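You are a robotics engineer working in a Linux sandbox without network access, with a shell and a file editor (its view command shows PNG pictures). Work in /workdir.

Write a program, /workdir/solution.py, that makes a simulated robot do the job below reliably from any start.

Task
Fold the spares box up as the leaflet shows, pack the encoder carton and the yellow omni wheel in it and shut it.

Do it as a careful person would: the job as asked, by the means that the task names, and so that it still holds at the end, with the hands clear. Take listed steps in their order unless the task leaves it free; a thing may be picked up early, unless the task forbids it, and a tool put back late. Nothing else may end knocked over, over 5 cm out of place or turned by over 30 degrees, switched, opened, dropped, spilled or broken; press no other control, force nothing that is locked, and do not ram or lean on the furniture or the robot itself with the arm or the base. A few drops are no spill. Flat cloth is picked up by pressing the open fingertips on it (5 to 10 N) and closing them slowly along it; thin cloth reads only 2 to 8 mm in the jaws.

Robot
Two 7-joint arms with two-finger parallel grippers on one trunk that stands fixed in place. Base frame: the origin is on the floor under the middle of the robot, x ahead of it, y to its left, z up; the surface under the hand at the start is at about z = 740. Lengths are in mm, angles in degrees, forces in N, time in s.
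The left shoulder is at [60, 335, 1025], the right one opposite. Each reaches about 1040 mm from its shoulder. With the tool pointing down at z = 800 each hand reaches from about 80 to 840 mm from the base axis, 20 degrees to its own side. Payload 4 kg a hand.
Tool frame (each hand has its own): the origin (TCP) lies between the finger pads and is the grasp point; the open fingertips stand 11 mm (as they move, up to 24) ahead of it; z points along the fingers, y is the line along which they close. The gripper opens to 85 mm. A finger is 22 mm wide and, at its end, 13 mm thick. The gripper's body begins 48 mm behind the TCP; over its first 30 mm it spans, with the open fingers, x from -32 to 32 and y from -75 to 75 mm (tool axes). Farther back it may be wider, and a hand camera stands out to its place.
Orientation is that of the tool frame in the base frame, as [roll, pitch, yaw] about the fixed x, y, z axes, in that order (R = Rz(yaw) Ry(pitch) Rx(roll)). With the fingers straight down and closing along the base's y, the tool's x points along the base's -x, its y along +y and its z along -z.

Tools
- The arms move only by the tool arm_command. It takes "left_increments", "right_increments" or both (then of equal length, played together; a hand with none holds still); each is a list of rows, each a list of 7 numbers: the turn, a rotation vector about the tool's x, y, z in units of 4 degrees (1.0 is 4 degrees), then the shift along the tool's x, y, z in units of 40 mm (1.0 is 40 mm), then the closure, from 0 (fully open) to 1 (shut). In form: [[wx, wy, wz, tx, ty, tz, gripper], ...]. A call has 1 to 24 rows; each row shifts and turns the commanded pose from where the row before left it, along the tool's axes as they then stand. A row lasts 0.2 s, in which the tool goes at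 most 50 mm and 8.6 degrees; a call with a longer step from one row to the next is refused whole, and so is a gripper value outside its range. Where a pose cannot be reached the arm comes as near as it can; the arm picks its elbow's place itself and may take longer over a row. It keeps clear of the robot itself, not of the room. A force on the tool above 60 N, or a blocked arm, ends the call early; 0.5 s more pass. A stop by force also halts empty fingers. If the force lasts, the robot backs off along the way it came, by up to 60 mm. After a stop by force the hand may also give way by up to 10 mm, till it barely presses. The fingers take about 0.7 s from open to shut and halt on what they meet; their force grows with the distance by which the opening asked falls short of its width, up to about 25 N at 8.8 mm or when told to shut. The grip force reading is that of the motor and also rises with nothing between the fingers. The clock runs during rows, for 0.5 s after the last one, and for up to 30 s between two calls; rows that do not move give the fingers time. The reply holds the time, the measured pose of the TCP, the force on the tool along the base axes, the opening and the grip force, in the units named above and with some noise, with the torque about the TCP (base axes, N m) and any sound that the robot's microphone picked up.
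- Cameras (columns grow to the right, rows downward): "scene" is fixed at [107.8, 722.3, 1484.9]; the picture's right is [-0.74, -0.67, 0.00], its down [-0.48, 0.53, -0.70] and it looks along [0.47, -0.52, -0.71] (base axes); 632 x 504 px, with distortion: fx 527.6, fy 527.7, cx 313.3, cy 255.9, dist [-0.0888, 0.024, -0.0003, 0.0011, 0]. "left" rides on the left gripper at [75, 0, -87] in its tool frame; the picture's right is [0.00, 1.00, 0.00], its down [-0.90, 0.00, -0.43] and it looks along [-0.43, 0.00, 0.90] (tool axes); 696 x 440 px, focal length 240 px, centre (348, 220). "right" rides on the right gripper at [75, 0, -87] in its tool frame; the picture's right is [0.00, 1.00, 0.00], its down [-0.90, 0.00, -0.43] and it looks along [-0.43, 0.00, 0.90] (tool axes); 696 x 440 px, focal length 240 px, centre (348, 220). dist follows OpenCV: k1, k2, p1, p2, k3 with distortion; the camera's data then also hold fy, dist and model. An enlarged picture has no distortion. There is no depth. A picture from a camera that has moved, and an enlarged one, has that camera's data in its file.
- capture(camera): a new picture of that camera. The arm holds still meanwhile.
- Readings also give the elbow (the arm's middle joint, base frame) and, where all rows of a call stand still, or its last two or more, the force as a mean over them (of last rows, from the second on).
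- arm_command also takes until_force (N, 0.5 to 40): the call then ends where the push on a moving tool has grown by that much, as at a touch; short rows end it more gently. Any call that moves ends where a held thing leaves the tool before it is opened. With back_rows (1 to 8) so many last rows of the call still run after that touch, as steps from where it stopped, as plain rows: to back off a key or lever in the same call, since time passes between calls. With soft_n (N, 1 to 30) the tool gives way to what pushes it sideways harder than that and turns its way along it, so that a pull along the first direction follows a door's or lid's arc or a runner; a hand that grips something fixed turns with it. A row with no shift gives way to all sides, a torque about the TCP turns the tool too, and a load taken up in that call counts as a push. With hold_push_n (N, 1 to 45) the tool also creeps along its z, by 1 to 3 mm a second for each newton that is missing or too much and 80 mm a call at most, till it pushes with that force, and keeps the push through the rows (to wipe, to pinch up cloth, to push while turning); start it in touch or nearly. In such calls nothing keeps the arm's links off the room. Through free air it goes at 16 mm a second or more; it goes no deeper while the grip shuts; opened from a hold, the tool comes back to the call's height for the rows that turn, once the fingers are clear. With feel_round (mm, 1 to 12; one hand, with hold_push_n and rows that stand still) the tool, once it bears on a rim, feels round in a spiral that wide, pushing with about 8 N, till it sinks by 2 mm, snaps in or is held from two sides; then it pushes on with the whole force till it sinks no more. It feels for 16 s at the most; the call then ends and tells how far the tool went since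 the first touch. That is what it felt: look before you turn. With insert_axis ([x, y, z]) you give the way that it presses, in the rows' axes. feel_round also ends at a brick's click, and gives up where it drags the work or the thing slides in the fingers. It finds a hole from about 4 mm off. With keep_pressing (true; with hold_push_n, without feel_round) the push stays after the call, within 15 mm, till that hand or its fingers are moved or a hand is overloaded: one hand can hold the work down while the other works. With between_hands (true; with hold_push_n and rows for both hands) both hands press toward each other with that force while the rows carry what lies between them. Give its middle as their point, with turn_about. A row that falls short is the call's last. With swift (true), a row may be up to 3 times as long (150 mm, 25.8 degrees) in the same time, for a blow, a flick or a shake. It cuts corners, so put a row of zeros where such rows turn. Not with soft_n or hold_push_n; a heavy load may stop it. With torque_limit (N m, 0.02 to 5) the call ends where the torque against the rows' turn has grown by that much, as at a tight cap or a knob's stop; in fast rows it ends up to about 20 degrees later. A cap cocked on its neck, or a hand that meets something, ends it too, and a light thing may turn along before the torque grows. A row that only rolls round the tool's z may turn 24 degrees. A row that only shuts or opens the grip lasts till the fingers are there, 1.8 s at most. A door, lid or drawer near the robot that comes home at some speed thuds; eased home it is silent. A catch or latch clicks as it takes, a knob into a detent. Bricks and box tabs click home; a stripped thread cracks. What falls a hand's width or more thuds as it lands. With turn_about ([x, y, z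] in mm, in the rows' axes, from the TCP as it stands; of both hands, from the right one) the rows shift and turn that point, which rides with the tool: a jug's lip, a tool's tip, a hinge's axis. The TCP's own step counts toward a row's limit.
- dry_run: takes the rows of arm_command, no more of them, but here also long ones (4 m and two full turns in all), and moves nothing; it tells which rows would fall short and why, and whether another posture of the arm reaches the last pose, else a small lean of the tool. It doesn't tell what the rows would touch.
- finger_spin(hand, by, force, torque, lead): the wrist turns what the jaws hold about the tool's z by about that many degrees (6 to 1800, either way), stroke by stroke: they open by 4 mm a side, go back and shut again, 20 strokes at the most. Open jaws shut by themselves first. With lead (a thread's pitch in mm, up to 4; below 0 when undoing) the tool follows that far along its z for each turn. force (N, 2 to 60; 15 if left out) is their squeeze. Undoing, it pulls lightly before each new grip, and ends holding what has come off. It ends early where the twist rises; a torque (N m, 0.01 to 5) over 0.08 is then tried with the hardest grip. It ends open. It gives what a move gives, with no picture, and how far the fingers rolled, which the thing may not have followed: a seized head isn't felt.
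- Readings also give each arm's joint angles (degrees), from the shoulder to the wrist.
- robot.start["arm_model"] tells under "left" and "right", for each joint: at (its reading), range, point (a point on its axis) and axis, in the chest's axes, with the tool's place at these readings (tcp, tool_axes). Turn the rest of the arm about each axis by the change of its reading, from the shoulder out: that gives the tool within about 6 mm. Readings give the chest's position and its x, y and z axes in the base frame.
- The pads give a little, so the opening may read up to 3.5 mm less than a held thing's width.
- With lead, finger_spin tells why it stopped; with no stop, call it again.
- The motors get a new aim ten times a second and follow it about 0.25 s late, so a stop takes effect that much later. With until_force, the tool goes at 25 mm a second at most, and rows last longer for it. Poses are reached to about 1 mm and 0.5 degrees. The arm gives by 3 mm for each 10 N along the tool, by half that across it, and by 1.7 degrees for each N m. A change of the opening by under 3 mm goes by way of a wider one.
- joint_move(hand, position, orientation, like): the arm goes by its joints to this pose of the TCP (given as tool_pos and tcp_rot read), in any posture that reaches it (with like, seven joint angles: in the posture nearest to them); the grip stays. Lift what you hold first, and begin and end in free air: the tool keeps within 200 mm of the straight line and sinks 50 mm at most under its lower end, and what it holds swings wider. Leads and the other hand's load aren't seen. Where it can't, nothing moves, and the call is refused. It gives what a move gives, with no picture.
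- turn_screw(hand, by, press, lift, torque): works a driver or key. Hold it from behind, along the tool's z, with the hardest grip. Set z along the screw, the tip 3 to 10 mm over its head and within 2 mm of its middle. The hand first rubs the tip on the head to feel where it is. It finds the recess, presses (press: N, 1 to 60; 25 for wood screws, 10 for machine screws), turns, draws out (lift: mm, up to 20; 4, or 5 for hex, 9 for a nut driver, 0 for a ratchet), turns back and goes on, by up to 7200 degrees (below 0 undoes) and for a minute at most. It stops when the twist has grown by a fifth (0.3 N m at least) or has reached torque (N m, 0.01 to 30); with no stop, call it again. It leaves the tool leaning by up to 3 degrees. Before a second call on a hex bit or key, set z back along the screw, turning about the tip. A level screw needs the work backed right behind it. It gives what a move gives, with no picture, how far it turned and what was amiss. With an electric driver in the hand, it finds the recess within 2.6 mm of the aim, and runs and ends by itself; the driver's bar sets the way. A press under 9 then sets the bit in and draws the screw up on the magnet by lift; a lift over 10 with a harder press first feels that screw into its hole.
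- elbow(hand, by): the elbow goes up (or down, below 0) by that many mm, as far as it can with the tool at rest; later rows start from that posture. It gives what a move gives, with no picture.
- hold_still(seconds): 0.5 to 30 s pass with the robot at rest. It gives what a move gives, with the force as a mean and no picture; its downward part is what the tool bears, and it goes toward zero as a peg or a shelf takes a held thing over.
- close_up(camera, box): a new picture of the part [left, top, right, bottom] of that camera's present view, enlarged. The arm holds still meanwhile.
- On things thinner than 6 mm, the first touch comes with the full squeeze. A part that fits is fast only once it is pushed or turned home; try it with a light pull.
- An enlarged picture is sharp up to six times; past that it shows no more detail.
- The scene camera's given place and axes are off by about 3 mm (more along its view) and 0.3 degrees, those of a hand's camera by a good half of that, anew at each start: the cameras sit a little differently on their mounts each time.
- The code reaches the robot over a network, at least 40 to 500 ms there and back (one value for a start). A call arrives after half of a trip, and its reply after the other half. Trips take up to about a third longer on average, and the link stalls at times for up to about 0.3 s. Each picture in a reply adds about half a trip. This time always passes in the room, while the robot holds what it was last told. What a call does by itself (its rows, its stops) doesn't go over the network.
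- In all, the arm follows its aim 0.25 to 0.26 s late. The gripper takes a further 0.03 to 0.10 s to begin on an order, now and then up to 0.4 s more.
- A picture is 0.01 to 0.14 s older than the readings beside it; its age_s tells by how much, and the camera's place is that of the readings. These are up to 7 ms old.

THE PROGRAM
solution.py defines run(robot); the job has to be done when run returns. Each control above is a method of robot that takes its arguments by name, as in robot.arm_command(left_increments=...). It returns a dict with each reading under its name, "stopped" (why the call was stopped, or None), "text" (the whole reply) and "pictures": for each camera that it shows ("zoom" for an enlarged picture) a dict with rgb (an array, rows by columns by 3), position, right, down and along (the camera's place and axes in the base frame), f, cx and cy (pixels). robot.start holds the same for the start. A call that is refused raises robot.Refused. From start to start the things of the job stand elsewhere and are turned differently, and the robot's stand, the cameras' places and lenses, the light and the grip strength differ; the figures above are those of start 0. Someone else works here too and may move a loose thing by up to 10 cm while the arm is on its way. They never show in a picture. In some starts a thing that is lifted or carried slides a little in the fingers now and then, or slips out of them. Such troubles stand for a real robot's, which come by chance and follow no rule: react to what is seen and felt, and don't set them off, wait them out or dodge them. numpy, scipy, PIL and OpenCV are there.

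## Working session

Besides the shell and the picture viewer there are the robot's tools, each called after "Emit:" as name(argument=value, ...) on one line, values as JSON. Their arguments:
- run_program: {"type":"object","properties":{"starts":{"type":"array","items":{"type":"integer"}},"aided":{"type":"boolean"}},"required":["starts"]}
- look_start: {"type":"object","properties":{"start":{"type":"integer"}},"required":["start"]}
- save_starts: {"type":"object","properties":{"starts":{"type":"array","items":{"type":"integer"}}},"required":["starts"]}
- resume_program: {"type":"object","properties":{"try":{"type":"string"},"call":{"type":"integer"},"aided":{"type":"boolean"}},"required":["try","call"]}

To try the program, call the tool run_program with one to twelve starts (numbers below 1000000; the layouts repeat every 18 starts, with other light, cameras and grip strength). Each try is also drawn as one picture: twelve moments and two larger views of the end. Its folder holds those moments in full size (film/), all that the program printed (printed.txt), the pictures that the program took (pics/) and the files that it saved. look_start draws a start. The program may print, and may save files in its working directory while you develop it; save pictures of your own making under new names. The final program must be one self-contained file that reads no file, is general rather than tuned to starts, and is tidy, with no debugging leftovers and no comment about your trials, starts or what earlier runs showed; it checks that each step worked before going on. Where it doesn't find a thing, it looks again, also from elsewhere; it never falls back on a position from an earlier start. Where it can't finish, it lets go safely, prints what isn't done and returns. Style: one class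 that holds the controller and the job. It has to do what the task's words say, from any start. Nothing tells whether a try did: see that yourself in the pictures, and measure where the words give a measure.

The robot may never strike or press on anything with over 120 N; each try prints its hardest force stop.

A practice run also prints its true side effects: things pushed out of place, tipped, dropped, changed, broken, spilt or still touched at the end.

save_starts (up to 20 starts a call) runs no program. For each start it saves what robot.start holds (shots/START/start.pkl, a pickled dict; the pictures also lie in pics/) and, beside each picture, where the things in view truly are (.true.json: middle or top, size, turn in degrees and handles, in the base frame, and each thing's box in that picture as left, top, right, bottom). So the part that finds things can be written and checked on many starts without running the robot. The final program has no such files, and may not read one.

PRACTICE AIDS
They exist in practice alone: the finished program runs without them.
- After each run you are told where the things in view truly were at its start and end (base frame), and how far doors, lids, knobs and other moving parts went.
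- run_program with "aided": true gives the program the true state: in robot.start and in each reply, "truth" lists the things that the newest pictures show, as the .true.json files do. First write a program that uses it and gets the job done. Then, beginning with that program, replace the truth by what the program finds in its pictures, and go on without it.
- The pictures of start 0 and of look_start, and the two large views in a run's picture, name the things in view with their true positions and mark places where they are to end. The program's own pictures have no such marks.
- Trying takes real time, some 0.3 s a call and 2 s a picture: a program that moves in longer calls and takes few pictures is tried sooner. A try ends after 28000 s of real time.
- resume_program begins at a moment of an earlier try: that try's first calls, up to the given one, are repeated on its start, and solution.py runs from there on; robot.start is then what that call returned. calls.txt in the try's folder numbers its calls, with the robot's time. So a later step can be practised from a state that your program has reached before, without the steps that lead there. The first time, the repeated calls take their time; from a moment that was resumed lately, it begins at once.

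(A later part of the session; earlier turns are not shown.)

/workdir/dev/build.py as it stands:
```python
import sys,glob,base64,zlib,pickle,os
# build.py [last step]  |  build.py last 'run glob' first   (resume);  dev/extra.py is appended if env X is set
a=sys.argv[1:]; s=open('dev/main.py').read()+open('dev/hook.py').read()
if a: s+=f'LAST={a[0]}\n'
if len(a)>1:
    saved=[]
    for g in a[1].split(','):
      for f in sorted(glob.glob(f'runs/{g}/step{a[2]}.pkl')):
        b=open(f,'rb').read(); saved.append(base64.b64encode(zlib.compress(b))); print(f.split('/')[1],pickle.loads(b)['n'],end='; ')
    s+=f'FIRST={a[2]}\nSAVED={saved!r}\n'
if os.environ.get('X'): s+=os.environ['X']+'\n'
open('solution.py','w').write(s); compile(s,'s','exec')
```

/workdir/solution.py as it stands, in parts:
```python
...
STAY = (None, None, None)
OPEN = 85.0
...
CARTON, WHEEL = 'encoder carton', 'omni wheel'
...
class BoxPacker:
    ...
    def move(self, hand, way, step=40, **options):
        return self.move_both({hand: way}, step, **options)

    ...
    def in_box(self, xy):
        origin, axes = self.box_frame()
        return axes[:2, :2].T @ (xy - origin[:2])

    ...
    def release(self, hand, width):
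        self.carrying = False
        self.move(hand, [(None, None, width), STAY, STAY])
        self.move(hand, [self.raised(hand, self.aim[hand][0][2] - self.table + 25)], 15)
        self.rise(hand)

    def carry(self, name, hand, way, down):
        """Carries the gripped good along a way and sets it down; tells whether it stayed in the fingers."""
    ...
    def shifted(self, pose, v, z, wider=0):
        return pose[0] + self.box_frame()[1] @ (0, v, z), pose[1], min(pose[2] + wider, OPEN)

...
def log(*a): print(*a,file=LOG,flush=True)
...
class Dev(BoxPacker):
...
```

Emit:
run_program(starts=[49,60,64,55,56,58,59,62], aided=true)

```text
start 49: the program ran to its end; ended at 562 s after 275 calls; force stops 0; side effects: none; picture: runs/065_start49/film.png
truly, at the start (base frame, mm): spares box middle [492.0, 23.0, 741.0], turned -33.0 degrees; encoder carton middle [304.0, 183.0, 749.0], turned -110.0 degrees; spares box inside top [493.0, 25.0, 743.0], turned -33.0 degrees; yellow omni wheel middle [310.0, -202.0, 748.0], turned -61.0 degrees; orange ball middle [539.0, -219.0, 765.0], turned 56.0 degrees; ball dish middle [539.0, -219.0, 749.0], turned -127.0 degrees; spares box left lid wing middle [500.0, 207.0, 741.0], turned to 0.0 degrees (shut 90.0, open 0.0); spares box left back ear middle [448.0, 148.0, 741.0], turned to 0.0 degrees (shut 90.0, open 0.0); spares box lid middle [577.0, 153.0, 741.0], turned to -0.0 degrees (shut 90.0, open 0.0); spares box right front ear middle [535.0, -103.0, 741.0], turned to -0.0 degrees (shut 90.0, open 0.0); spares box lid flap middle [616.0, 212.0, 741.0], turned to 0.0 degrees (shut 90.0, open 0.0); spares box back wall middle [536.0, 91.0, 741.0], turned to -0.0 degrees (shut 90.0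, open 0.0); spares box inner wall middle [419.0, -88.0, 741.0], turned to 0.0 degrees (shut 90.0, open 0.0); spares box wall top middle [434.0, -66.0, 741.0], turned to -0.0 degrees (shut 90.0, open 0.0); spares box left side middle [404.0, 81.0, 741.0], turned to -0.0 degrees (shut 90.0, open 0.0); spares box front wall middle [448.0, -44.0, 741.0], turned to -0.0 degrees (shut 90.0, open 0.0)
truly, at the end (base frame, mm): spares box middle [471.0, 23.0, 741.0], turned -1.0 degrees; orange ball middle [539.0, -219.0, 765.0], turned 56.0 degrees; ball dish middle [539.0, -219.0, 749.0], turned -127.0 degrees
truly, parts that move: spares box left lid wing turns from 90 (shut) to 0 (open) degrees: 0 at the start, 0 to 167 on the way, 96.7 at the end; spares box left back ear turns from 90 (shut) to 0 (open) degrees: 0 at the start, -49.2 to 158.1 on the way, 89.4 at the end; spares box lid turns from 90 (shut) to 0 (open) degrees: -0 at the start, -0.3 to 93.5 on the way, 93.5 at the end; spares box right front ear turns from 90 (shut) to 0 (open) degrees: -0 at the start, -27.9 to 154.1 on the way, 89.6 at the end; spares box lid flap turns from 90 (shut) to 0 (open) degrees: 0 at the start, 0 to 109.5 on the way, 86.2 at the end; spares box back wall turns from 90 (shut) to 0 (open) degrees: -0 at the start, -0.2 to 90.5 on the way, 87.4 at the end; spares box inner wall turns from 90 (shut) to 0 (open) degrees: 0 at the start, -0.8 to 109.9 on the way, 97.7 at the end; spares box wall top turns from 90 (shut) to 0 (open) degrees: -0 at the start, -0 to 102.1 on the way, 81.3 at the end
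The box is folded, packed and shut.

start 60: the program ran to its end; ended at 678 s after 321 calls; force stops 0; side effects: none; picture: runs/065_start60/film.png
truly, at the start (base frame, mm): spares box middle [569.0, 183.0, 741.0], turned 179.0 degrees; encoder carton middle [425.0, 343.0, 749.0], turned 148.0 degrees; spares box inside top [569.0, 182.0, 743.0], turned 179.0 degrees; yellow omni wheel middle [492.0, -217.0, 748.0], turned -143.0 degrees; spares box right front ear middle [465.0, 268.0, 741.0], turned to -0.0 degrees (shut 90.0, open 0.0); spares box right lid wing middle [472.0, 27.0, 741.0], turned to 0.0 degrees (shut 90.0, open 0.0); spares box right side middle [463.0, 185.0, 741.0], turned to -0.0 degrees (shut 90.0, open 0.0); spares box wall top middle [571.0, 291.0, 741.0], turned to -0.0 degrees (shut 90.0, open 0.0); spares box inner wall middle [571.0, 317.0, 741.0], turned to 0.0 degrees (shut 90.0, open 0.0); spares box front wall middle [570.0, 264.0, 741.0], turned to -0.0 degrees (shut 90.0, open 0.0); spares box right back ear middle [462.0, 106.0, 741.0], turned to 0.0 degrees (shut 90.0, open 0.0); spares box lid flap middle [565.0, -42.0, 741.0], turned to 0.0 degrees (shut 90.0, open 0.0); spares box lid middle [566.0, 28.0, 741.0], turned to -0.0 degrees (shut 90.0, open 0.0); spares box back wall middle [567.0, 103.0, 741.0], turned to -0.0 degrees (shut 90.0, open 0.0); spares box left front ear middle [675.0, 264.0, 741.0], turned to -0.0 degrees (shut 90.0, open 0.0); spares box left side middle [674.0, 181.0, 741.0], turned to -0.0 degrees (shut 90.0, open 0.0)
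truly, at the end (base frame, mm): spares box middle [508.0, 21.0, 741.0], turned -1.0 degrees
truly, parts that move: spares box right front ear turns from 90 (shut) to 0 (open) degrees: -0 at the start, -27.2 to 154.1 on the way, 89.6 at the end; spares box right lid wing turns from 90 (shut) to 0 (open) degrees: 0 at the start, 0 to 166.7 on the way, 91.9 at the end; spares box right side turns from 90 (shut) to 0 (open) degrees: -0 at the start, -0 to 145.9 on the way, 89.5 at the end; spares box wall top turns from 90 (shut) to 0 (open) degrees: -0 at the start, -0 to 104.1 on the way, 84 at the end; spares box inner wall turns from 90 (shut) to 0 (open) degrees: 0 at the start, 0 to 108.9 on the way, 95 at the end; spares box front wall turns from 90 (shut) to 0 (open) degrees: -0 at the start, -0.1 to 90.5 on the way, 89.4 at the end; spares box right back ear turns from 90 (shut) to 0 (open) degrees: 0 at the start, -27.2 to 156.1 on the way, 89.4 at the end; spares box lid flap turns from 90 (shut) to 0 (open) degrees: 0 at the start, 0 to 110.7 on the way, 85.1 at the end
The box is folded, packed and shut.

start 64: the program ran to its end; ended at 596 s after 255 calls; force stops 0; side effects: none; picture: runs/065_start64/film.png
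truly, at the start (base frame, mm): spares box middle [478.0, 18.0, 741.0], turned -165.0 degrees; encoder carton middle [619.0, 439.0, 749.0], turned 107.0 degrees; spares box inside top [478.0, 17.0, 743.0], turned -165.0 degrees; yellow omni wheel middle [452.0, -339.0, 748.0], turned -55.0 degrees; spares box lid middle [517.0, -132.0, 741.0], turned to -0.0 degrees (shut 90.0, open 0.0); spares box lid flap middle [535.0, -200.0, 741.0], turned to 0.0 degrees (shut 90.0, open 0.0); spares box back wall middle [498.0, -59.0, 741.0], turned to -0.0 degrees (shut 90.0, open 0.0); spares box left lid wing middle [608.0, -111.0, 741.0], turned to 0.0 degrees (shut 90.0, open 0.0); spares box right lid wing middle [427.0, -158.0, 741.0], turned to 0.0 degrees (shut 90.0, open 0.0); spares box left back ear middle [599.0, -32.0, 741.0], turned to 0.0 degrees (shut 90.0, open 0.0); spares box right back ear middle [396.0, -85.0, 741.0], turned to 0.0 degrees (shut 90.0, open 0.0); orange ball middle [630.0, -300.0, 765.0], turned 102.0 degrees; ball dish middle [630.0, -300.0, 749.0], turned -81.0 degrees; spares box left side middle [580.0, 45.0, 741.0], turned to -0.0 degrees (shut 90.0, open 0.0); spares box right side middle [376.0, -8.0, 741.0], turned to -0.0 degrees (shut 90.0, open 0.0); spares box front wall middle [458.0, 96.0, 741.0], turned to -0.0 degrees (shut 90.0, open 0.0)
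truly, at the end (base frame, mm): orange ball middle [630.0, -300.0, 765.0], turned 102.0 degrees; ball dish middle [630.0, -300.0, 749.0], turned -81.0 degrees
truly, parts that move: spares box lid turns from 90 (shut) to 0 (open) degrees: -0 at the start, -0.2 to 94.2 on the way, 94.2 at the end; spares box lid flap turns from 90 (shut) to 0 (open) degrees: 0 at the start, 0 to 108 on the way, 85.5 at the end; spares box back wall turns from 90 (shut) to 0 (open) degrees: -0 at the start, -0.2 to 90.5 on the way, 87.4 at the end; spares box left lid wing turns from 90 (shut) to 0 (open) degrees: 0 at the start, 0 to 167.1 on the way, 92.7 at the end; spares box right lid wing turns from 90 (shut) to 0 (open) degrees: 0 at the start, 0 to 166.1 on the way, 96.5 at the end; spares box left back ear turns from 90 (shut) to 0 (open) degrees: 0 at the start, -31.9 to 152.9 on the way, 89.4 at the end; spares box right back ear turns from 90 (shut) to 0 (open) degrees: 0 at the start, -51.5 to 156.1 on the way, 89.4 at the end; spares box left side turns from 90 (shut) to 0 (open) degrees: -0 at the start, -0 to 147.7 on the way, 89.5 at the end
The box is folded, packed and shut.

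start 55: the program ran to its end; ended at 605 s after 309 calls; force stops 0; side effects: none; picture: runs/065_start55/film.png
truly, at the start (base frame, mm): spares box middle [527.0, -140.0, 741.0], turned -26.0 degrees; encoder carton middle [428.0, 237.0, 749.0], turned 74.0 degrees; spares box inside top [528.0, -138.0, 743.0], turned -26.0 degrees; yellow omni wheel middle [349.0, -251.0, 748.0], turned 79.0 degrees; spares box left lid wing middle [511.0, 43.0, 741.0], turned to 0.0 degrees (shut 90.0, open 0.0); orange ball middle [499.0, -358.0, 765.0], turned 69.0 degrees; spares box wall top middle [481.0, -237.0, 741.0], turned to -0.0 degrees (shut 90.0, open 0.0); spares box lid flap middle [625.0, 64.0, 741.0], turned to 0.0 degrees (shut 90.0, open 0.0); spares box inner wall middle [470.0, -261.0, 741.0], turned to 0.0 degrees (shut 90.0, open 0.0); spares box front wall middle [493.0, -212.0, 741.0], turned to -0.0 degrees (shut 90.0, open 0.0); spares box right front ear middle [586.0, -260.0, 741.0], turned to -0.0 degrees (shut 90.0, open 0.0); spares box lid middle [594.0, 0.0, 741.0], turned to -0.0 degrees (shut 90.0, open 0.0); ball dish middle [499.0, -358.0, 749.0], turned -114.0 degrees; spares box left front ear middle [397.0, -169.0, 741.0], turned to -0.0 degrees (shut 90.0, open 0.0); spares box left back ear middle [467.0, -23.0, 741.0], turned to 0.0 degrees (shut 90.0, open 0.0); spares box right side middle [622.0, -185.0, 741.0], turned to -0.0 degrees (shut 90.0, open 0.0)
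truly, at the end (base frame, mm): spares box inside top [485.0, -10.0, 743.0], turned -178.0 degrees; orange ball middle [499.0, -358.0, 765.0], turned 69.0 degrees; ball dish middle [499.0, -358.0, 749.0], turned -114.0 degrees
truly, parts that move: spares box left lid wing turns from 90 (shut) to 0 (open) degrees: 0 at the start, 0 to 169.6 on the way, 93.2 at the end; spares box wall top turns from 90 (shut) to 0 (open) degrees: -0 at the start, -0 to 104.7 on the way, 80.6 at the end; spares box lid flap turns from 90 (shut) to 0 (open) degrees: 0 at the start, 0 to 107.3 on the way, 85.7 at the end; spares box inner wall turns from 90 (shut) to 0 (open) degrees: 0 at the start, -1.1 to 110.5 on the way, 98.4 at the end; spares box front wall turns from 90 (shut) to 0 (open) degrees: -0 at the start, -0.1 to 90 on the way, 89.5 at the end; spares box right front ear turns from 90 (shut) to 0 (open) degrees: -0 at the start, -49.6 to 156.4 on the way, 89.6 at the end; spares box lid turns from 90 (shut) to 0 (open) degrees: -0 at the start, -0.2 to 94 on the way, 94 at the end; spares box left front ear turns from 90 (shut) to 0 (open) degrees: -0 at the start, -27.9 to 153 on the way, 89.6 at the end
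The box is folded, packed and shut.

start 56: the program ran to its end; ended at 566 s after 280 calls; force stops 0; side effects: none; picture: runs/065_start56/film.png
truly, at the start (base frame, mm): spares box middle [420.0, -173.0, 741.0], turned -67.0 degrees; encoder carton middle [452.0, 152.0, 749.0], turned -175.0 degrees; spares box inside top [422.0, -173.0, 743.0], turned -67.0 degrees; yellow omni wheel middle [580.0, -318.0, 748.0], turned 140.0 degrees; spares box right side middle [461.0, -270.0, 741.0], turned to -0.0 degrees (shut 90.0, open 0.0); spares box right front ear middle [385.0, -302.0, 741.0], turned to -0.0 degrees (shut 90.0, open 0.0); spares box right back ear middle [534.0, -240.0, 741.0], turned to 0.0 degrees (shut 90.0, open 0.0); spares box front wall middle [346.0, -204.0, 741.0], turned to -0.0 degrees (shut 90.0, open 0.0); spares box wall top middle [321.0, -214.0, 741.0], turned to -0.0 degrees (shut 90.0, open 0.0); orange ball middle [602.0, -442.0, 765.0], turned 96.0 degrees; spares box back wall middle [495.0, -142.0, 741.0], turned to -0.0 degrees (shut 90.0, open 0.0); spares box inner wall middle [297.0, -224.0, 741.0], turned to -0.0 degrees (shut 90.0, open 0.0); spares box left back ear middle [454.0, -46.0, 741.0], turned to 0.0 degrees (shut 90.0, open 0.0); spares box left lid wing middle [530.0, -26.0, 741.0], turned to 0.0 degrees (shut 90.0, open 0.0); spares box right lid wing middle [602.0, -199.0, 741.0], turned to 0.0 degrees (shut 90.0, open 0.0); ball dish middle [602.0, -442.0, 749.0], turned -87.0 degrees
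truly, at the end (base frame, mm): spares box middle [471.0, -12.0, 741.0], turned 0.0 degrees; orange ball middle [602.0, -442.0, 765.0], turned 96.0 degrees; ball dish middle [602.0, -442.0, 749.0], turned -87.0 degrees
truly, parts that move: spares box right side turns from 90 (shut) to 0 (open) degrees: -0 at the start, -0 to 146.8 on the way, 89.7 at the end; spares box right front ear turns from 90 (shut) to 0 (open) degrees: -0 at the start, -28.2 to 155 on the way, 89.6 at the end; spares box right back ear turns from 90 (shut) to 0 (open) degrees: 0 at the start, -28.1 to 155.1 on the way, 89.4 at the end; spares box front wall turns from 90 (shut) to 0 (open) degrees: -0 at the start, -0.1 to 89.9 on the way, 89.4 at the end; spares box wall top turns from 90 (shut) to 0 (open) degrees: -0 at the start, -0 to 101.7 on the way, 82.9 at the end; spares box back wall turns from 90 (shut) to 0 (open) degrees: -0 at the start, -0.2 to 90.5 on the way, 87.4 at the end; spares box inner wall turns from 90 (shut) to 0 (open) degrees: -0 at the start, -0.9 to 110 on the way, 96.2 at the end; spares box left back ear turns from 90 (shut) to 0 (open) degrees: 0 at the start, -49 to 156.6 on the way, 89.4 at the end
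The box is folded, packed and shut.

start 58: the program ran to its end; ended at 551 s after 262 calls; force stops 0; side effects: none; picture: runs/065_start58/film.png
truly, at the start (base frame, mm): spares box middle [522.0, 66.0, 741.0], turned -26.0 degrees; encoder carton middle [387.0, 326.0, 749.0], turned 167.0 degrees; spares box inside top [522.0, 68.0, 743.0], turned -26.0 degrees; yellow omni wheel middle [442.0, -159.0, 748.0], turned 131.0 degrees; spares box right front ear middle [580.0, -54.0, 741.0], turned to -0.0 degrees (shut 90.0, open 0.0); spares box inner wall middle [463.0, -54.0, 741.0], turned to 0.0 degrees (shut 90.0, open 0.0); spares box wall top middle [475.0, -30.0, 741.0], turned to -0.0 degrees (shut 90.0, open 0.0); spares box front wall middle [486.0, -6.0, 741.0], turned to -0.0 degrees (shut 90.0, open 0.0); spares box left lid wing middle [507.0, 249.0, 741.0], turned to 0.0 degrees (shut 90.0, open 0.0); spares box left back ear middle [462.0, 184.0, 741.0], turned to 0.0 degrees (shut 90.0, open 0.0); spares box right side middle [616.0, 20.0, 741.0], turned to -0.0 degrees (shut 90.0, open 0.0); spares box lid middle [590.0, 206.0, 741.0], turned to -0.0 degrees (shut 90.0, open 0.0); orange ball middle [530.0, -352.0, 765.0], turned 123.0 degrees; spares box back wall middle [557.0, 138.0, 741.0], turned to -0.0 degrees (shut 90.0, open 0.0); spares box lid flap middle [621.0, 269.0, 741.0], turned to 0.0 degrees (shut 90.0, open 0.0); spares box left side middle [427.0, 112.0, 741.0], turned to -0.0 degrees (shut 90.0, open 0.0)
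truly, at the end (base frame, mm): spares box middle [476.0, 20.0, 741.0], turned 2.0 degrees; orange ball middle [530.0, -352.0, 765.0], turned 123.0 degrees; ball dish middle [530.0, -352.0, 749.0], turned -60.0 degrees
truly, parts that move: spares box right front ear turns from 90 (shut) to 0 (open) degrees: -0 at the start, -26.6 to 154 on the way, 89.6 at the end; spares box inner wall turns from 90 (shut) to 0 (open) degrees: 0 at the start, 0 to 110 on the way, 96.7 at the end; spares box wall top turns from 90 (shut) to 0 (open) degrees: -0 at the start, -0 to 100.3 on the way, 82.3 at the end; spares box front wall turns from 90 (shut) to 0 (open) degrees: -0 at the start, -0.1 to 90.6 on the way, 89.4 at the end; spares box left lid wing turns from 90 (shut) to 0 (open) degrees: 0 at the start, 0 to 167.8 on the way, 97 at the end; spares box left back ear turns from 90 (shut) to 0 (open) degrees: 0 at the start, -53.9 to 155.9 on the way, 89.4 at the end; spares box right side turns from 90 (shut) to 0 (open) degrees: -0 at the start, -0 to 145.7 on the way, 89.5 at the end; spares box lid turns from 90 (shut) to 0 (open) degrees: -0 at the start, -0.2 to 93.7 on the way, 93.7 at the end
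The box is folded, packed and shut.

start 59: the program ran to its end; ended at 589 s after 282 calls; force stops 0; side effects: none; picture: runs/065_start59/film.png
truly, at the start (base frame, mm): spares box middle [460.0, -23.0, 741.0], turned -35.0 degrees; encoder carton middle [457.0, 270.0, 749.0], turned -50.0 degrees; spares box inside top [461.0, -22.0, 743.0], turned -35.0 degrees; yellow omni wheel middle [368.0, -185.0, 748.0], turned 44.0 degrees; spares box left lid wing middle [473.0, 160.0, 741.0], turned to 0.0 degrees (shut 90.0, open 0.0); spares box right front ear middle [498.0, -151.0, 741.0], turned to -0.0 degrees (shut 90.0, open 0.0); spares box lid flap middle [589.0, 161.0, 741.0], turned to 0.0 degrees (shut 90.0, open 0.0); spares box lid middle [549.0, 104.0, 741.0], turned to -0.0 degrees (shut 90.0, open 0.0); spares box left back ear middle [419.0, 102.0, 741.0], turned to 0.0 degrees (shut 90.0, open 0.0); spares box right side middle [546.0, -84.0, 741.0], turned to -0.0 degrees (shut 90.0, open 0.0); spares box back wall middle [506.0, 42.0, 741.0], turned to -0.0 degrees (shut 90.0, open 0.0); orange ball middle [498.0, -363.0, 765.0], turned 57.0 degrees; spares box wall top middle [398.0, -111.0, 741.0], turned to -0.0 degrees (shut 90.0, open 0.0); spares box inner wall middle [383.0, -133.0, 741.0], turned to 0.0 degrees (shut 90.0, open 0.0); spares box front wall middle [414.0, -89.0, 741.0], turned to -0.0 degrees (shut 90.0, open 0.0); spares box right lid wing middle [627.0, 52.0, 741.0], turned to 0.0 degrees (shut 90.0, open 0.0)
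truly, at the end (base frame, mm): spares box middle [474.0, -4.0, 741.0], turned -1.0 degrees; orange ball middle [498.0, -363.0, 765.0], turned 57.0 degrees; ball dish middle [498.0, -363.0, 749.0], turned -126.0 degrees
truly, parts that move: spares box left lid wing turns from 90 (shut) to 0 (open) degrees: 0 at the start, 0 to 165.4 on the way, 95.8 at the end; spares box right front ear turns from 90 (shut) to 0 (open) degrees: -0 at the start, -27.9 to 154.6 on the way, 89.6 at the end; spares box lid flap turns from 90 (shut) to 0 (open) degrees: 0 at the start, 0 to 109.3 on the way, 85.6 at the end; spares box lid turns from 90 (shut) to 0 (open) degrees: -0 at the start, -0.2 to 94.1 on the way, 94.1 at the end; spares box left back ear turns from 90 (shut) to 0 (open) degrees: 0 at the start, -52 to 156.4 on the way, 89.4 at the end; spares box right side turns from 90 (shut) to 0 (open) degrees: -0 at the start, -0 to 146.5 on the way, 89.6 at the end; spares box back wall turns from 90 (shut) to 0 (open) degrees: -0 at the start, -0.2 to 90.5 on the way, 87.4 at the end; spares box wall top turns from 90 (shut) to 0 (open) degrees: -0 at the start, -0 to 100.7 on the way, 80.6 at the end
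The box is folded, packed and shut.

start 62: the program ran to its end; ended at 570 s after 283 calls; force stops 0; side effects: none; picture: runs/065_start62/film.png
truly, at the start (base frame, mm): spares box middle [518.0, -120.0, 741.0], turned -106.0 degrees; encoder carton middle [397.0, 139.0, 749.0], turned -121.0 degrees; spares box inside top [520.0, -120.0, 743.0], turned -106.0 degrees; yellow omni wheel middle [491.0, -352.0, 748.0], turned -141.0 degrees; spares box right back ear middle [565.0, -243.0, 741.0], turned to 0.0 degrees (shut 90.0, open 0.0); orange ball middle [662.0, -477.0, 765.0], turned 131.0 degrees; spares box right lid wing middle [643.0, -254.0, 741.0], turned to 0.0 degrees (shut 90.0, open 0.0); spares box right side middle [489.0, -221.0, 741.0], turned to -0.0 degrees (shut 90.0, open 0.0); ball dish middle [662.0, -477.0, 749.0], turned -52.0 degrees; spares box right front ear middle [410.0, -197.0, 741.0], turned to -0.0 degrees (shut 90.0, open 0.0); spares box back wall middle [595.0, -142.0, 741.0], turned to -0.0 degrees (shut 90.0, open 0.0); spares box left front ear middle [469.0, 4.0, 741.0], turned to -0.0 degrees (shut 90.0, open 0.0); spares box lid middle [667.0, -164.0, 741.0], turned to -0.0 degrees (shut 90.0, open 0.0); spares box inner wall middle [390.0, -82.0, 741.0], turned to 0.0 degrees (shut 90.0, open 0.0); spares box wall top middle [416.0, -89.0, 741.0], turned to -0.0 degrees (shut 90.0, open 0.0); spares box lid flap middle [735.0, -184.0, 741.0], turned to 0.0 degrees (shut 90.0, open 0.0)
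truly, at the end (base frame, mm): orange ball middle [662.0, -477.0, 765.0], turned 131.0 degrees; ball dish middle [662.0, -477.0, 749.0], turned -52.0 degrees
truly, parts that move: spares box right back ear turns from 90 (shut) to 0 (open) degrees: 0 at the start, -63.9 to 154 on the way, 89.4 at the end; spares box right lid wing turns from 90 (shut) to 0 (open) degrees: 0 at the start, 0 to 166.8 on the way, 96.4 at the end; spares box right side turns from 90 (shut) to 0 (open) degrees: -0 at the start, -0 to 156.3 on the way, 89.5 at the end; spares box right front ear turns from 90 (shut) to 0 (open) degrees: -0 at the start, -63.9 to 159.3 on the way, 89.6 at the end; spares box back wall turns from 90 (shut) to 0 (open) degrees: -0 at the start, -0.2 to 90.5 on the way, 87.4 at the end; spares box left front ear turns from 90 (shut) to 0 (open) degrees: -0 at the start, -25.8 to 154.5 on the way, 89.6 at the end; spares box lid turns from 90 (shut) to 0 (open) degrees: -0 at the start, -0.3 to 93.4 on the way, 93.4 at the end; spares box inner wall turns from 90 (shut) to 0 (open) degrees: 0 at the start, 0 to 109.4 on the way, 97.7 at the end
The box is folded, packed and shut.
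```

```bash
cd /workdir; python3 dev/sum.py 065 | sed -E 's/E[+-]{2}=8[0-9]\/8[0-9] //g; s/[SW][+-]=[0-9]+\/(8[4-9]|9[0-9]) //g' | cut -c1-600; cp dev/main.py dev/main_065.py
```

```text
## 065_start49 The box is folded, packed and shut.
    cal [464.6 24.9 89.7] 118s front=1/0 top=4/10 inner=5 
    RETRY crease_front () 1
    top=4/13 front=29/32 top=31 inner=28/3 ERR@142[ 0.2  3.9 -0.3] flap=47/47 back=36/35 lid=1/1 e(24.5,0.8) e(50.6,1.1) o(-20.8,2.9) 
    270 shut True 91 {'back': 87.4, 'lid': 93.5, 'flap': 86.2}
   
## 065_start55 The box is folded, packed and shut.
    cal [472.4 -11.9 -88.2] 170s front=1/0 top=4/11 inner=6 
    RETRY crease_front () 1
    front=28/32 top=33 inner=27/2 flap=46/48 back=35/35 lid=5/5 e(25.7,-1.8) e(50.9,-1.6) o(-18.6,4.4) 
    304 shut True 92 {'back': 87.4, 'lid': 94.0, 'flap': 85.7}
   
## 065_start56 The box is folded, packed and shut.
    cal [468.5 -6.8 90.2] 134s front=0/-0 top=6/12 inner=6 
    RETRY crease_front () 1
    front=28/33 top=32 inner=27/2 ERR@150[-0.3  3.5 -0.3] flap=48/47 back=34/36 lid=4/1 e(26.5,3.3) e(49.8,3.7) o(-21.3,3.8) 
    275 shut True 91 {'back': 87.4, 'lid': 93.5, 'flap': 86.1}
   
## 065_start58 The box is folded, packed and shut.
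    cal [473.6 21.7 91. ] 107s front=28/32 top=29 inner=29/2 flap=48/48 back=35/36 lid=3/1 e(25.3,0.9) e(50.1,1.) o(-23.1,2.2) 
    257 shut True 92 {'back': 87.4, 'lid': 93.7, 'flap': 86.0}
   
## 065_start59 The box is folded, packed and shut.
    cal [468.8  1.1 89.8] 147s front=1/0 top=3/13 inner=9 
    RETRY crease_front () 1
    front=28/31 top=33 inner=25/2 flap=49/48 back=36/36 lid=2/1 e(25.1,2.3) e(50.3,2.8) o(-20.,3.2) 
    277 shut True 92 {'back': 87.4, 'lid': 94.1, 'flap': 85.6}
   
## 065_start60 The box is folded, packed and shut.
    cal [499.9 22.7 89.6] 206s ERR@176[-1.1  3.2  0.5] front=27/30 top=33 inner=28/3 ERR@184[-0.2  3.8  0.2] flap=48/48 back=34/36 lid=4/1 e(25.9,2.1) e(50.4,2.8) flap=39/47 o(-21.3,2.7) 
    316 shut True 92 {'back': 87.5, 'lid': 94.6, 'flap': 85.1}
   
## 065_start62 The box is folded, packed and shut.
    cal [499.8 -16.5 270.2] 129s front=26/29 top=34 inner=28/3 flap=45/46 back=35/35 lid=2/2 e(24.8,1.8) e(50.3,0.8) o(-18.3,4.2) 
    278 shut True 90 {'back': 87.4, 'lid': 93.4, 'flap': 86.2}
   
## 065_start64 The box is folded, packed and shut.
    cal [499.2 -1.1 270.3] 98s front=1/-0 top=4/13 inner=7 
    RETRY crease_front () 1
    front=28/32 top=34 inner=26/2 flap=48/47 back=34/35 lid=5/4 e(25.2,-0.4) e(51.2,-0.5) o(-19.2,4.6) 
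    250 shut True 92 {'back': 87.4, 'lid': 94.2, 'flap': 85.5}
   
```

```bash
cd /workdir; for d in runs/065_start* runs/064_start5[0-47] runs/063_start4[0148]; do echo "$(basename $d) $(grep -c 'RETRY crease' $d/log.txt) $(sed -n '/square_sides/,/close_front/p' $d/forces.txt | grep -E 'break_crease' | sed -E 's/.*break_crease (.) \[ *(\S+) +(\S+) +([-0-9.]+) *\].*/\1 \3,\4/' | tr '\n' ';')"; done
```

```text
065_start49 1 r 0.3,-0.1;r -0.3,-0.;r 0.3,0.4;r -4.5,1.6;r -0.6,-0.2;r 0.2,-0.9;
065_start55 1 l 0.3,-0.5;l -1.1,0.6;
065_start56 1 r 0.3,-0.9;r -0.1,0.1;
065_start58 0 r 0.3,0.3;r -4.7,2.4;r -0.6,-0.4;r 0.6,-0.2;
065_start59 1 r -0.6,0.6;r -0.2,-0.1;
065_start60 0 r 0.4,-0.5;r -5.,3.;r -0.2,0.;r -0.7,-0.2;
065_start62 0 l 1.1,0.4;l -4.9,2.8;l -0.2,0.1;l -0.6,-0.5;
065_start64 1 l 0.,-0.7;l -0.8,0.4;
064_start50 0 r 0.4,0.2;r -4.9,2.7;r 0.1,-0.6;r 0.6,-0.7;
064_start51 1 l 0.6,0.3;l 0.2,0.2;l -0.,-0.2;l -4.5,1.3;l 0.5,0.3;l 0.3,-0.5;
064_start52 0 r -0.,-0.5;r -4.5,2.9;r 0.4,0.1;r -0.7,-0.1;
064_start53 0 r 0.1,0.2;r -5.,2.8;r -0.,-0.2;r 0.3,-0.2;
064_start54 0 r 0.1,0.8;r -4.7,2.6;r 0.5,0.;r 0.9,-0.1;
064_start57 0 l -0.2,-0.6;l -4.9,2.4;l 0.2,-0.9;l -0.2,0.2;
063_start40 0 r 0.5,0.2;r -4.4,3.;r -0.4,-0.2;r 0.8,-0.2;
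063_start41 1 r 0.1,0.1;r 0.1,0.2;
063_start44 1 l -0.4,0.;l 0.1,0.2;
063_start48 0 r 0.3,0.7;r -4.8,2.8;r -0.5,0.6;r 0.6,-0.7;
```

```bash
cd /workdir; cat > dev/x_slip.py <<'E'
_rng=np.random.default_rng()
_left={CARTON:2,WHEEL:2}
def _carry(s,name,hand,way,down):
    if s.clear_z>150 and _left[name]:
        _left[name]-=1; v=_rng.uniform(-85,-35); log('TROUBLE forced slip',s.n,name,round(v))
        at=s.in_box(way[-2][0][:2])[1]
        s.move(hand,way[:-2]+[s.shifted(way[-2],v-at,0)],25)
        s.carrying=False; s.move(hand,[(None,None,OPEN),STAY])
        s.release(hand,OPEN); s.goods[name][:2]=s.aim[hand][0][:2]; return False
    return BoxPacker.carry(s,name,hand,way,down)
Dev.carry=_carry
E
X="$(cat dev/x_slip.py)" python3 dev/build.py; tail -14 solution.py | head -3
```

```text
        vars(d).update(min(c,key=lambda v:sum(np.linalg.norm(v['aim'][h][0]-robot.start[h+'_tool_pos']) for h in SIDE)))
    elif SAVED: globals()['FIRST']=0
    d.run(); log('cpu',_time.process_time())
```

Emit:
run_program(starts=[66,69,70,71], aided=true)

```text
start 66: the program ran to its end; ended at 562 s after 282 calls; force stops 0; side effects: pk encoder was dropped, not set down; picture: runs/066_start66/film.png
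truly, at the start (base frame, mm): spares box middle [390.0, -86.0, 741.0], turned -3.0 degrees; encoder carton middle [376.0, 287.0, 749.0], turned 90.0 degrees; spares box inside top [390.0, -84.0, 743.0], turned -3.0 degrees; yellow omni wheel middle [382.0, -317.0, 748.0], turned 135.0 degrees; orange ball middle [497.0, -328.0, 765.0], turned 92.0 degrees; ball dish middle [497.0, -328.0, 749.0], turned -91.0 degrees; spares box right lid wing middle [492.0, 67.0, 741.0], turned to 0.0 degrees (shut 90.0, open 0.0); spares box lid flap middle [401.0, 140.0, 741.0], turned to 0.0 degrees (shut 90.0, open 0.0); spares box lid middle [398.0, 69.0, 741.0], turned to -0.0 degrees (shut 90.0, open 0.0); spares box right front ear middle [491.0, -173.0, 741.0], turned to -0.0 degrees (shut 90.0, open 0.0); spares box right back ear middle [499.0, -11.0, 741.0], turned to 0.0 degrees (shut 90.0, open 0.0); spares box inner wall middle [383.0, -219.0, 741.0], turned to 0.0 degrees (shut 90.0, open 0.0); spares box wall top middle [384.0, -193.0, 741.0], turned to -0.0 degrees (shut 90.0, open 0.0); spares box back wall middle [394.0, -5.0, 741.0], turned to -0.0 degrees (shut 90.0, open 0.0); spares box front wall middle [386.0, -166.0, 741.0], turned to -0.0 degrees (shut 90.0, open 0.0); spares box left lid wing middle [304.0, 77.0, 741.0], turned to 0.0 degrees (shut 90.0, open 0.0)
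truly, at the end (base frame, mm): spares box middle [461.0, -25.0, 741.0], turned -2.0 degrees; spares box inside top [461.0, -23.0, 743.0], turned -2.0 degrees; orange ball middle [497.0, -328.0, 765.0], turned 92.0 degrees; ball dish middle [497.0, -328.0, 749.0], turned -91.0 degrees
truly, parts that move: spares box right lid wing turns from 90 (shut) to 0 (open) degrees: 0 at the start, 0 to 165.5 on the way, 90.9 at the end; spares box lid flap turns from 90 (shut) to 0 (open) degrees: 0 at the start, 0 to 107.8 on the way, 85 at the end; spares box lid turns from 90 (shut) to 0 (open) degrees: -0 at the start, -0.2 to 94.7 on the way, 94.7 at the end; spares box right front ear turns from 90 (shut) to 0 (open) degrees: -0 at the start, -29.1 to 153.9 on the way, 89.6 at the end; spares box right back ear turns from 90 (shut) to 0 (open) degrees: 0 at the start, -29 to 155.1 on the way, 89.4 at the end; spares box inner wall turns from 90 (shut) to 0 (open) degrees: 0 at the start, -0.1 to 110.4 on the way, 98.1 at the end; spares box wall top turns from 90 (shut) to 0 (open) degrees: -0 at the start, -0 to 98.8 on the way, 80.9 at the end; spares box back wall turns from 90 (shut) to 0 (open) degrees: -0 at the start, -0.2 to 90.5 on the way, 87.5 at the end
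The box is folded, packed and shut.

start 69: the program ran to its end; ended at 901 s after 450 calls; force stops 0; side effects: none; picture: runs/066_start69/film.png
truly, at the start (base frame, mm): spares box middle [464.0, -99.0, 741.0], turned 180.0 degrees; encoder carton middle [416.0, 211.0, 749.0], turned 123.0 degrees; spares box inside top [464.0, -101.0, 743.0], turned 180.0 degrees; yellow omni wheel middle [292.0, -497.0, 748.0], turned 161.0 degrees; spares box inner wall middle [464.0, 34.0, 741.0], turned to 0.0 degrees (shut 90.0, open 0.0); spares box wall top middle [464.0, 8.0, 741.0], turned to -0.0 degrees (shut 90.0, open 0.0); spares box left front ear middle [569.0, -17.0, 741.0], turned to -0.0 degrees (shut 90.0, open 0.0); spares box front wall middle [464.0, -19.0, 741.0], turned to -0.0 degrees (shut 90.0, open 0.0); spares box left side middle [569.0, -99.0, 741.0], turned to -0.0 degrees (shut 90.0, open 0.0); spares box right front ear middle [359.0, -17.0, 741.0], turned to -0.0 degrees (shut 90.0, open 0.0); leaflet middle [787.0, -97.0, 873.0], turned -88.0 degrees; spares box right side middle [359.0, -99.0, 741.0], turned to -0.0 degrees (shut 90.0, open 0.0); spares box left back ear middle [569.0, -179.0, 741.0], turned to 0.0 degrees (shut 90.0, open 0.0); spares box back wall middle [464.0, -179.0, 741.0], turned to -0.0 degrees (shut 90.0, open 0.0); spares box right back ear middle [359.0, -179.0, 741.0], turned to 0.0 degrees (shut 90.0, open 0.0); spares box left lid wing middle [558.0, -257.0, 741.0], turned to 0.0 degrees (shut 90.0, open 0.0)
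truly, at the end (base frame, mm): orange ball middle [456.0, -405.0, 765.0], turned 106.0 degrees; ball dish middle [456.0, -405.0, 749.0], turned -77.0 degrees
truly, parts that move: spares box inner wall turns from 90 (shut) to 0 (open) degrees: 0 at the start, 0 to 109.9 on the way, 95.2 at the end; spares box wall top turns from 90 (shut) to 0 (open) degrees: -0 at the start, -0 to 103 on the way, 83.9 at the end; spares box left front ear turns from 90 (shut) to 0 (open) degrees: -0 at the start, -27.9 to 155.4 on the way, 89.6 at the end; spares box front wall turns from 90 (shut) to 0 (open) degrees: -0 at the start, -0.1 to 90.5 on the way, 89.4 at the end; spares box left side turns from 90 (shut) to 0 (open) degrees: -0 at the start, -0 to 146.5 on the way, 89.4 at the end; spares box right front ear turns from 90 (shut) to 0 (open) degrees: -0 at the start, -56.6 to 157.7 on the way, 89.6 at the end; spares box right side turns from 90 (shut) to 0 (open) degrees: -0 at the start, -0 to 154.1 on the way, 89.9 at the end; spares box left back ear turns from 90 (shut) to 0 (open) degrees: 0 at the start, -27.9 to 152.3 on the way, 89.4 at the end
The box is folded, packed and shut.

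start 70: the program ran to its end; ended at 496 s after 232 calls; force stops 0; side effects: none; picture: runs/066_start70/film.png
truly, at the start (base frame, mm): spares box middle [482.0, 30.0, 741.0], turned 9.0 degrees; encoder carton middle [577.0, 352.0, 749.0], turned -125.0 degrees; spares box inside top [482.0, 31.0, 743.0], turned 9.0 degrees; yellow omni wheel middle [664.0, -135.0, 748.0], turned -31.0 degrees; spares box inner wall middle [502.0, -102.0, 741.0], turned to 0.0 degrees (shut 90.0, open 0.0); spares box wall top middle [498.0, -76.0, 741.0], turned to -0.0 degrees (shut 90.0, open 0.0); spares box front wall middle [494.0, -50.0, 741.0], turned to -0.0 degrees (shut 90.0, open 0.0); spares box right front ear middle [599.0, -36.0, 741.0], turned to -0.0 degrees (shut 90.0, open 0.0); spares box left front ear middle [391.0, -67.0, 741.0], turned to -0.0 degrees (shut 90.0, open 0.0); spares box right side middle [586.0, 46.0, 741.0], turned to -0.0 degrees (shut 90.0, open 0.0); spares box lid flap middle [448.0, 253.0, 741.0], turned to 0.0 degrees (shut 90.0, open 0.0); spares box left side middle [378.0, 14.0, 741.0], turned to -0.0 degrees (shut 90.0, open 0.0); orange ball middle [670.0, -280.0, 765.0], turned 106.0 degrees; spares box right lid wing middle [551.0, 200.0, 741.0], turned to 0.0 degrees (shut 90.0, open 0.0); spares box back wall middle [470.0, 109.0, 741.0], turned to -0.0 degrees (shut 90.0, open 0.0); ball dish middle [670.0, -280.0, 749.0], turned -77.0 degrees
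truly, at the end (base frame, mm): spares box middle [574.0, -30.0, 741.0], turned -97.0 degrees; encoder carton middle [502.0, -51.0, 773.0], turned -4.0 degrees; spares box inside top [576.0, -30.0, 743.0], turned -97.0 degrees; yellow omni wheel middle [664.0, -135.0, 748.0], turned -31.0 degrees; orange ball middle [670.0, -280.0, 765.0], turned 106.0 degrees; ball dish middle [670.0, -280.0, 749.0], turned -77.0 degrees
truly, parts that move: spares box inner wall turns from 90 (shut) to 0 (open) degrees: 0 at the start, 0 to 109.2 on the way, 96.7 at the end; spares box wall top turns from 90 (shut) to 0 (open) degrees: -0 at the start, -0 to 106 on the way, 82.4 at the end; spares box front wall turns from 90 (shut) to 0 (open) degrees: -0 at the start, -0.1 to 90.6 on the way, 89.4 at the end; spares box right front ear turns from 90 (shut) to 0 (open) degrees: -0 at the start, -27.1 to 154.7 on the way, 89.6 at the end; spares box left front ear turns from 90 (shut) to 0 (open) degrees: -0 at the start, -47.3 to 160 on the way, 89.6 at the end; spares box right side turns from 90 (shut) to 0 (open) degrees: -0 at the start, -0 to 145.9 on the way, 89.1 at the end; spares box lid flap turns from 90 (shut) to 0 (open) degrees: 0 at the start, 0 to 96.1 on the way, 46.9 at the end; spares box left side turns from 90 (shut) to 0 (open) degrees: -0 at the start, -0 to 151.5 on the way, 89.6 at the end
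Stopped: the box is not to be seen. Not done: packing the carton, packing the wheel, shutting the box.

start 71: the program ran to its end; ended at 559 s after 264 calls; force stops 0; side effects: pk encoder was dropped, not set down; picture: runs/066_start71/film.png
truly, at the start (base frame, mm): spares box middle [351.0, -14.0, 741.0], turned -28.0 degrees; encoder carton middle [327.0, 329.0, 749.0], turned 38.0 degrees; spares box inside top [352.0, -13.0, 743.0], turned -28.0 degrees; yellow omni wheel middle [371.0, -307.0, 748.0], turned -48.0 degrees; spares box lid flap middle [456.0, 185.0, 741.0], turned to 0.0 degrees (shut 90.0, open 0.0); spares box right lid wing middle [508.0, 82.0, 741.0], turned to 0.0 degrees (shut 90.0, open 0.0); spares box lid middle [423.0, 123.0, 741.0], turned to -0.0 degrees (shut 90.0, open 0.0); spares box left lid wing middle [342.0, 169.0, 741.0], turned to 0.0 degrees (shut 90.0, open 0.0); spares box back wall middle [388.0, 57.0, 741.0], turned to -0.0 degrees (shut 90.0, open 0.0); spares box right back ear middle [481.0, 7.0, 741.0], turned to 0.0 degrees (shut 90.0, open 0.0); spares box right front ear middle [406.0, -136.0, 741.0], turned to -0.0 degrees (shut 90.0, open 0.0); orange ball middle [609.0, -372.0, 765.0], turned 87.0 degrees; spares box right side middle [444.0, -63.0, 741.0], turned to -0.0 degrees (shut 90.0, open 0.0); spares box left back ear middle [295.0, 105.0, 741.0], turned to 0.0 degrees (shut 90.0, open 0.0); ball dish middle [609.0, -372.0, 749.0], turned -96.0 degrees; leaflet middle [766.0, 4.0, 873.0], turned -90.0 degrees
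truly, at the end (base frame, mm): spares box middle [470.0, 2.0, 741.0], turned -1.0 degrees; orange ball middle [609.0, -372.0, 765.0], turned 87.0 degrees; ball dish middle [609.0, -372.0, 749.0], turned -96.0 degrees; duct tape middle [780.0, 450.0, 764.0], turned -90.0 degrees; sticky notes middle [790.0, -550.0, 745.0], turned -76.0 degrees
truly, parts that move: spares box lid flap turns from 90 (shut) to 0 (open) degrees: 0 at the start, 0 to 111.7 on the way, 86.5 at the end; spares box right lid wing turns from 90 (shut) to 0 (open) degrees: 0 at the start, 0 to 166.4 on the way, 91.9 at the end; spares box lid turns from 90 (shut) to 0 (open) degrees: -0 at the start, -0.2 to 93.1 on the way, 93.1 at the end; spares box left lid wing turns from 90 (shut) to 0 (open) degrees: 0 at the start, 0 to 164.9 on the way, 95.5 at the end; spares box back wall turns from 90 (shut) to 0 (open) degrees: -0 at the start, -0.2 to 90.5 on the way, 87.4 at the end; spares box right back ear turns from 90 (shut) to 0 (open) degrees: 0 at the start, -25.8 to 156.1 on the way, 89.4 at the end; spares box right front ear turns from 90 (shut) to 0 (open) degrees: -0 at the start, -25.9 to 155.6 on the way, 89.6 at the end; spares box right side turns from 90 (shut) to 0 (open) degrees: -0 at the start, -0 to 145.5 on the way, 89.3 at the end
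The box is folded, packed and shut.
```

```bash
cd /workdir; for s in 66 69 70 71; do echo "## $s"; sed -n '/step 6/,/step 8/p' runs/066_start$s/log.txt | grep -v "as much as" | sed -E 's/encoder carton/e/; s/omni wheel/o/; s/\.0,/,/g; s/ +/ /g' | cut -c1-110 | head -40; done
```

```text
## 66
== step 6 pack_carton from call 194
198 e [ 314.4 -236.8 75.2 40.2] ([315, -236, 749.0], 75.0) [-145.2 -217.5]
TROUBLE forced slip 201 e -52
208 428s look 0.02 [465.9 -23. 88.3] err [-0.1 -1. 0.3]
208 e [ 486.9 -128.3 178.1 23.1] ([487, -148, 749.0], -92.0) [ 24.2 -104.6]
RETRY place_carton () 1
211 e [ 486. -147.5 88. 39.1] ([487, -148, 749.0], -92.0) [ 23.9 -123.8]
213 e [ 486.5 -148. 88.2 40.1] ([487, -148, 749.0], -92.0) [ 24.4 -124.3]
TROUBLE forced slip 216 e -43
223 454s look 0.03 [465.9 -23.1 88.3] err [-0.1 -0.1 0.3]
223 e [491.6 -13. 88.8 39.5] ([492, -13, 752.0], 89.0) [25.5 10.9]
229 464s look 0.04 [462.9 -22.1 88.2] err [-0.1 -0.1 0.2]
229 e [513.3 -13.1 88.4 38.9] ([513, -13, 752.0], 88.0) [50.1 10.5]
== step 7 pack_wheel from call 229
232 o [ 382.4 -318.1 15.8 46.3] ([382, -317, 748.0], 135.0) [ -71.2 -298.4]
TROUBLE forced slip 235 o -71
242 486s look 0.04 [463. -22.1 88.2] err [ 0. -1.1 0.2]
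242 o None ([420, -157, 748.0], -111.0) False
244 o [ 419.4 -148.6 178. 27.3] ([420, -157, 748.0], -111.0) [ -39.5 -127.8]
244 o [ 419.4 -148.6 178. 27.3] ([420, -157, 748.0], -111.0) [ -39.5 -127.8]
RETRY pack ('o', -21) 1
247 o [ 418.9 -159.5 24.6 46. ] ([420, -157, 748.0], -111.0) [ -39.7 -138.8]
TROUBLE forced slip 250 o -42
257 509s look 0.04 [462.7 -22.1 88.3] err [-0.3 -1.1 0.3]
257 o [446. -18.7 50.2 48.4] ([447, -17, 751.0], 98.0) [-16.8 3. ]
== step 8 shut_box from call 257
## 69
== step 6 pack_carton from call 194
198 e [416. 210.7 123.3 40.3] ([416, 211, 749.0], 123.0) [ -76.2 -242.1]
TROUBLE forced slip 201 e -83
208 474s look 0.03 [486.2 -32.8 268.8] err [ 0.2 -0.8 -0.2]
208 e [511.1 53.3 85.9 46.6] ([508, 53, 771.0], 87.0) [ 23. -86.5]
RETRY place_carton () 1
211 e [505.5 34.3 86.2 57.4] ([508, 53, 771.0], 87.0) [ 17.8 -67.5]
213 e [507.6 37.6 86.7 58.2] ([508, 53, 771.0], 87.0) [ 19.9 -70.8]
219 e [508.5 37. 87. 57.2] ([509, 53, 771.0], 88.0) [ 20.7 -70.3]
225 e [507.4 38. 88.6 57.1] ([509, 53, 771.0], 88.0) [ 19.7 -71.2]
TROUBLE forced slip 228 e -52
235 515s look 0.03 [495.9 -36. 266.6] err [-0.1 -1. -0.4]
235 e [519.4 41.9 176.4 42.4] ([514, 42, 773.0], 86.0) [ 18.9 -79.2]
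RETRY place_carton () 2
238 e None ([514, 42, 773.0], 86.0) False
240 e [505. 39.8 175.1 50.6] ([514, 42, 773.0], 86.0) [ 4.7 -76.2]
240 e [505. 39.8 175.1 50.6] ([514, 42, 773.0], 86.0) [ 4.7 -76.2]
242 e [497. 34.4 28.5 48.8] ([514, 42, 773.0], 86.0) [ -3.1 -70.3]
250 e [508.1 154.1 157. 39.4] ([508, 154, 749.0], -23.0) [ 1. -190.5]
252 e [508.1 153.2 157.2 39.7] ([508, 154, 749.0], -23.0) [ 1.1 -189.6]
263 570s look 0.04 [514.5 -14. 298.8] err [ 0.5 -1. -0.2]
263 e [519.3 -39. 86.6 40.1] ([520, -39, 754.0], 86.0) [-7.8 24.2]
RETRY place_carton () 3
266 e [519.2 -42.7 86.1 41.1] ([520, -39, 754.0], 86.0) [-9.6 27.4]
276 601s look 0.03 [516.5 -15.3 298.3] err [ 0.5 -1.3 0.3]
276 e [534.3 -1.3 119.1 38.9] ([534, -1, 752.0], 119.0) [22.3 -3.9]
282 615s look 0.03 [513.5 -17.4 298.3] err [ 0.5 -0.4 0.3]
282 e [556.4 10.4 118.4 39.1] ([556, 10, 752.0], 118.0) [50.9 -4.1]
== step 7 pack_wheel from call 282
285 o [324.7 283.5 127.1 45.7] ([325, 282, 748.0], 175.0) [ -23.6 -354.4]
TROUBLE forced slip 288 o -70
295 639s look 0.03 [513.7 -17.1 298.3] err [ 0.7 -0.1 0.3]
295 o [438.5 68. 28.2 25.3] ([433, 78, 748.0], -146.0) [ -25.9 -110.6]
RETRY pack ('o', -21) 1
298 o [433. 78.9 125.5 46. ] ([433, 78, 748.0], -146.0) [ -25.6 -122.8]
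TROUBLE forced slip 301 o -84
308 661s look 0.02 [520.5 -33.9 303.1] err [ 0.5 -0.9 0.1]
308 o [457.5 34.8 28.5 45.2] ([457, 35, 748.0], -123.0) [-15.3 -92. ]
RETRY pack ('o', -21) 2
311 o [456.8 35.9 144.9 46.1] ([457, 35, 748.0], -123.0) [-15.3 -93.3]
## 70
== step 6 pack_carton from call 192
196 e [ 425.2 -241.7 54.8 40.1] ([425, -242, 749.0], -125.0) [ -71.5 -263.7]
TROUBLE forced slip 199 e -56
206 441s look 0.03 [502.3 21.8 88.8] err [ 0.3 0.8 -0.2]
206 e [530.9 -56.9 179.1 21. ] ([526, -51, 773.0], -91.0) [ 30.2 -78.1]
RETRY place_carton () 1
209 e None ([526, -51, 773.0], -91.0) False
211 e [516.2 -48.6 179.2 21. ] ([526, -51, 773.0], -91.0) [ 15.4 -70.1]
211 e [516.2 -48.6 179.2 21. ] ([526, -51, 773.0], -91.0) [ 15.4 -70.1]
213 e [501.1 -50.7 178.7 27.1] ([526, -51, 773.0], -91.0) [ 0.3 -72.4]
215 e [505.3 -48.2 179.6 28.1] ([526, -51, 773.0], -91.0) [ 4.5 -69.9]
TROUBLE forced slip 218 e -64
225 476s look 1.03 [502.3 21.8 88.8] err [-71.7 51.8 95.8]
TROUBLE 225 place_carton the box is not to be seen
228 484s look 1.08 [502.3 21.8 88.8] err [-71.7 51.8 95.8]
cpu 47.484911923
## 71
== step 6 pack_carton from call 192
196 e [ 306.4 -206.6 37.7 38.3] ([306, -207, 749.0], 38.0) [-168.9 -206.6]
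TROUBLE forced slip 199 e -46
206 447s look 0.03 [474. 1.4 90.4] err [ 1. -0.6 0.4]
206 e [501.4 12.2 89.8 36.7] ([500, 12, 752.0], 90.0) [27.5 10.6]
212 458s look 0.03 [473.3 1.3 90.5] err [ 1.3 -0.7 0.5]
212 e [521.8 11.8 90.1 36.8] ([521, 11, 752.0], 90.0) [48.6 10. ]
== step 7 pack_wheel from call 212
215 o [ 371.1 -308.7 45.7 46.3] ([371, -307, 748.0], -48.0) [-104.9 -309.1]
TROUBLE forced slip 218 o -83
225 480s look 0.03 [473.2 4.3 90. ] err [ 1.2 -0.7 -0. ]
225 o [439.7 -99.7 0.4 33.1] ([438, -107, 748.0], -26.0) [ -33.4 -104. ]
RETRY pack ('o', -21) 1
228 o [ 438.4 -108.4 44.4 46.4] ([438, -107, 748.0], -26.0) [ -34.7 -112.7]
TROUBLE forced slip 231 o -38
238 500s look 0.03 [473. 4.3 89.9] err [ 1. -0.7 -0.1]
238 o [457.5 -7.2 4.6 48. ] ([456, -7, 751.0], 11.0) [-15.4 -11.5]
== step 8 shut_box from call 238
```

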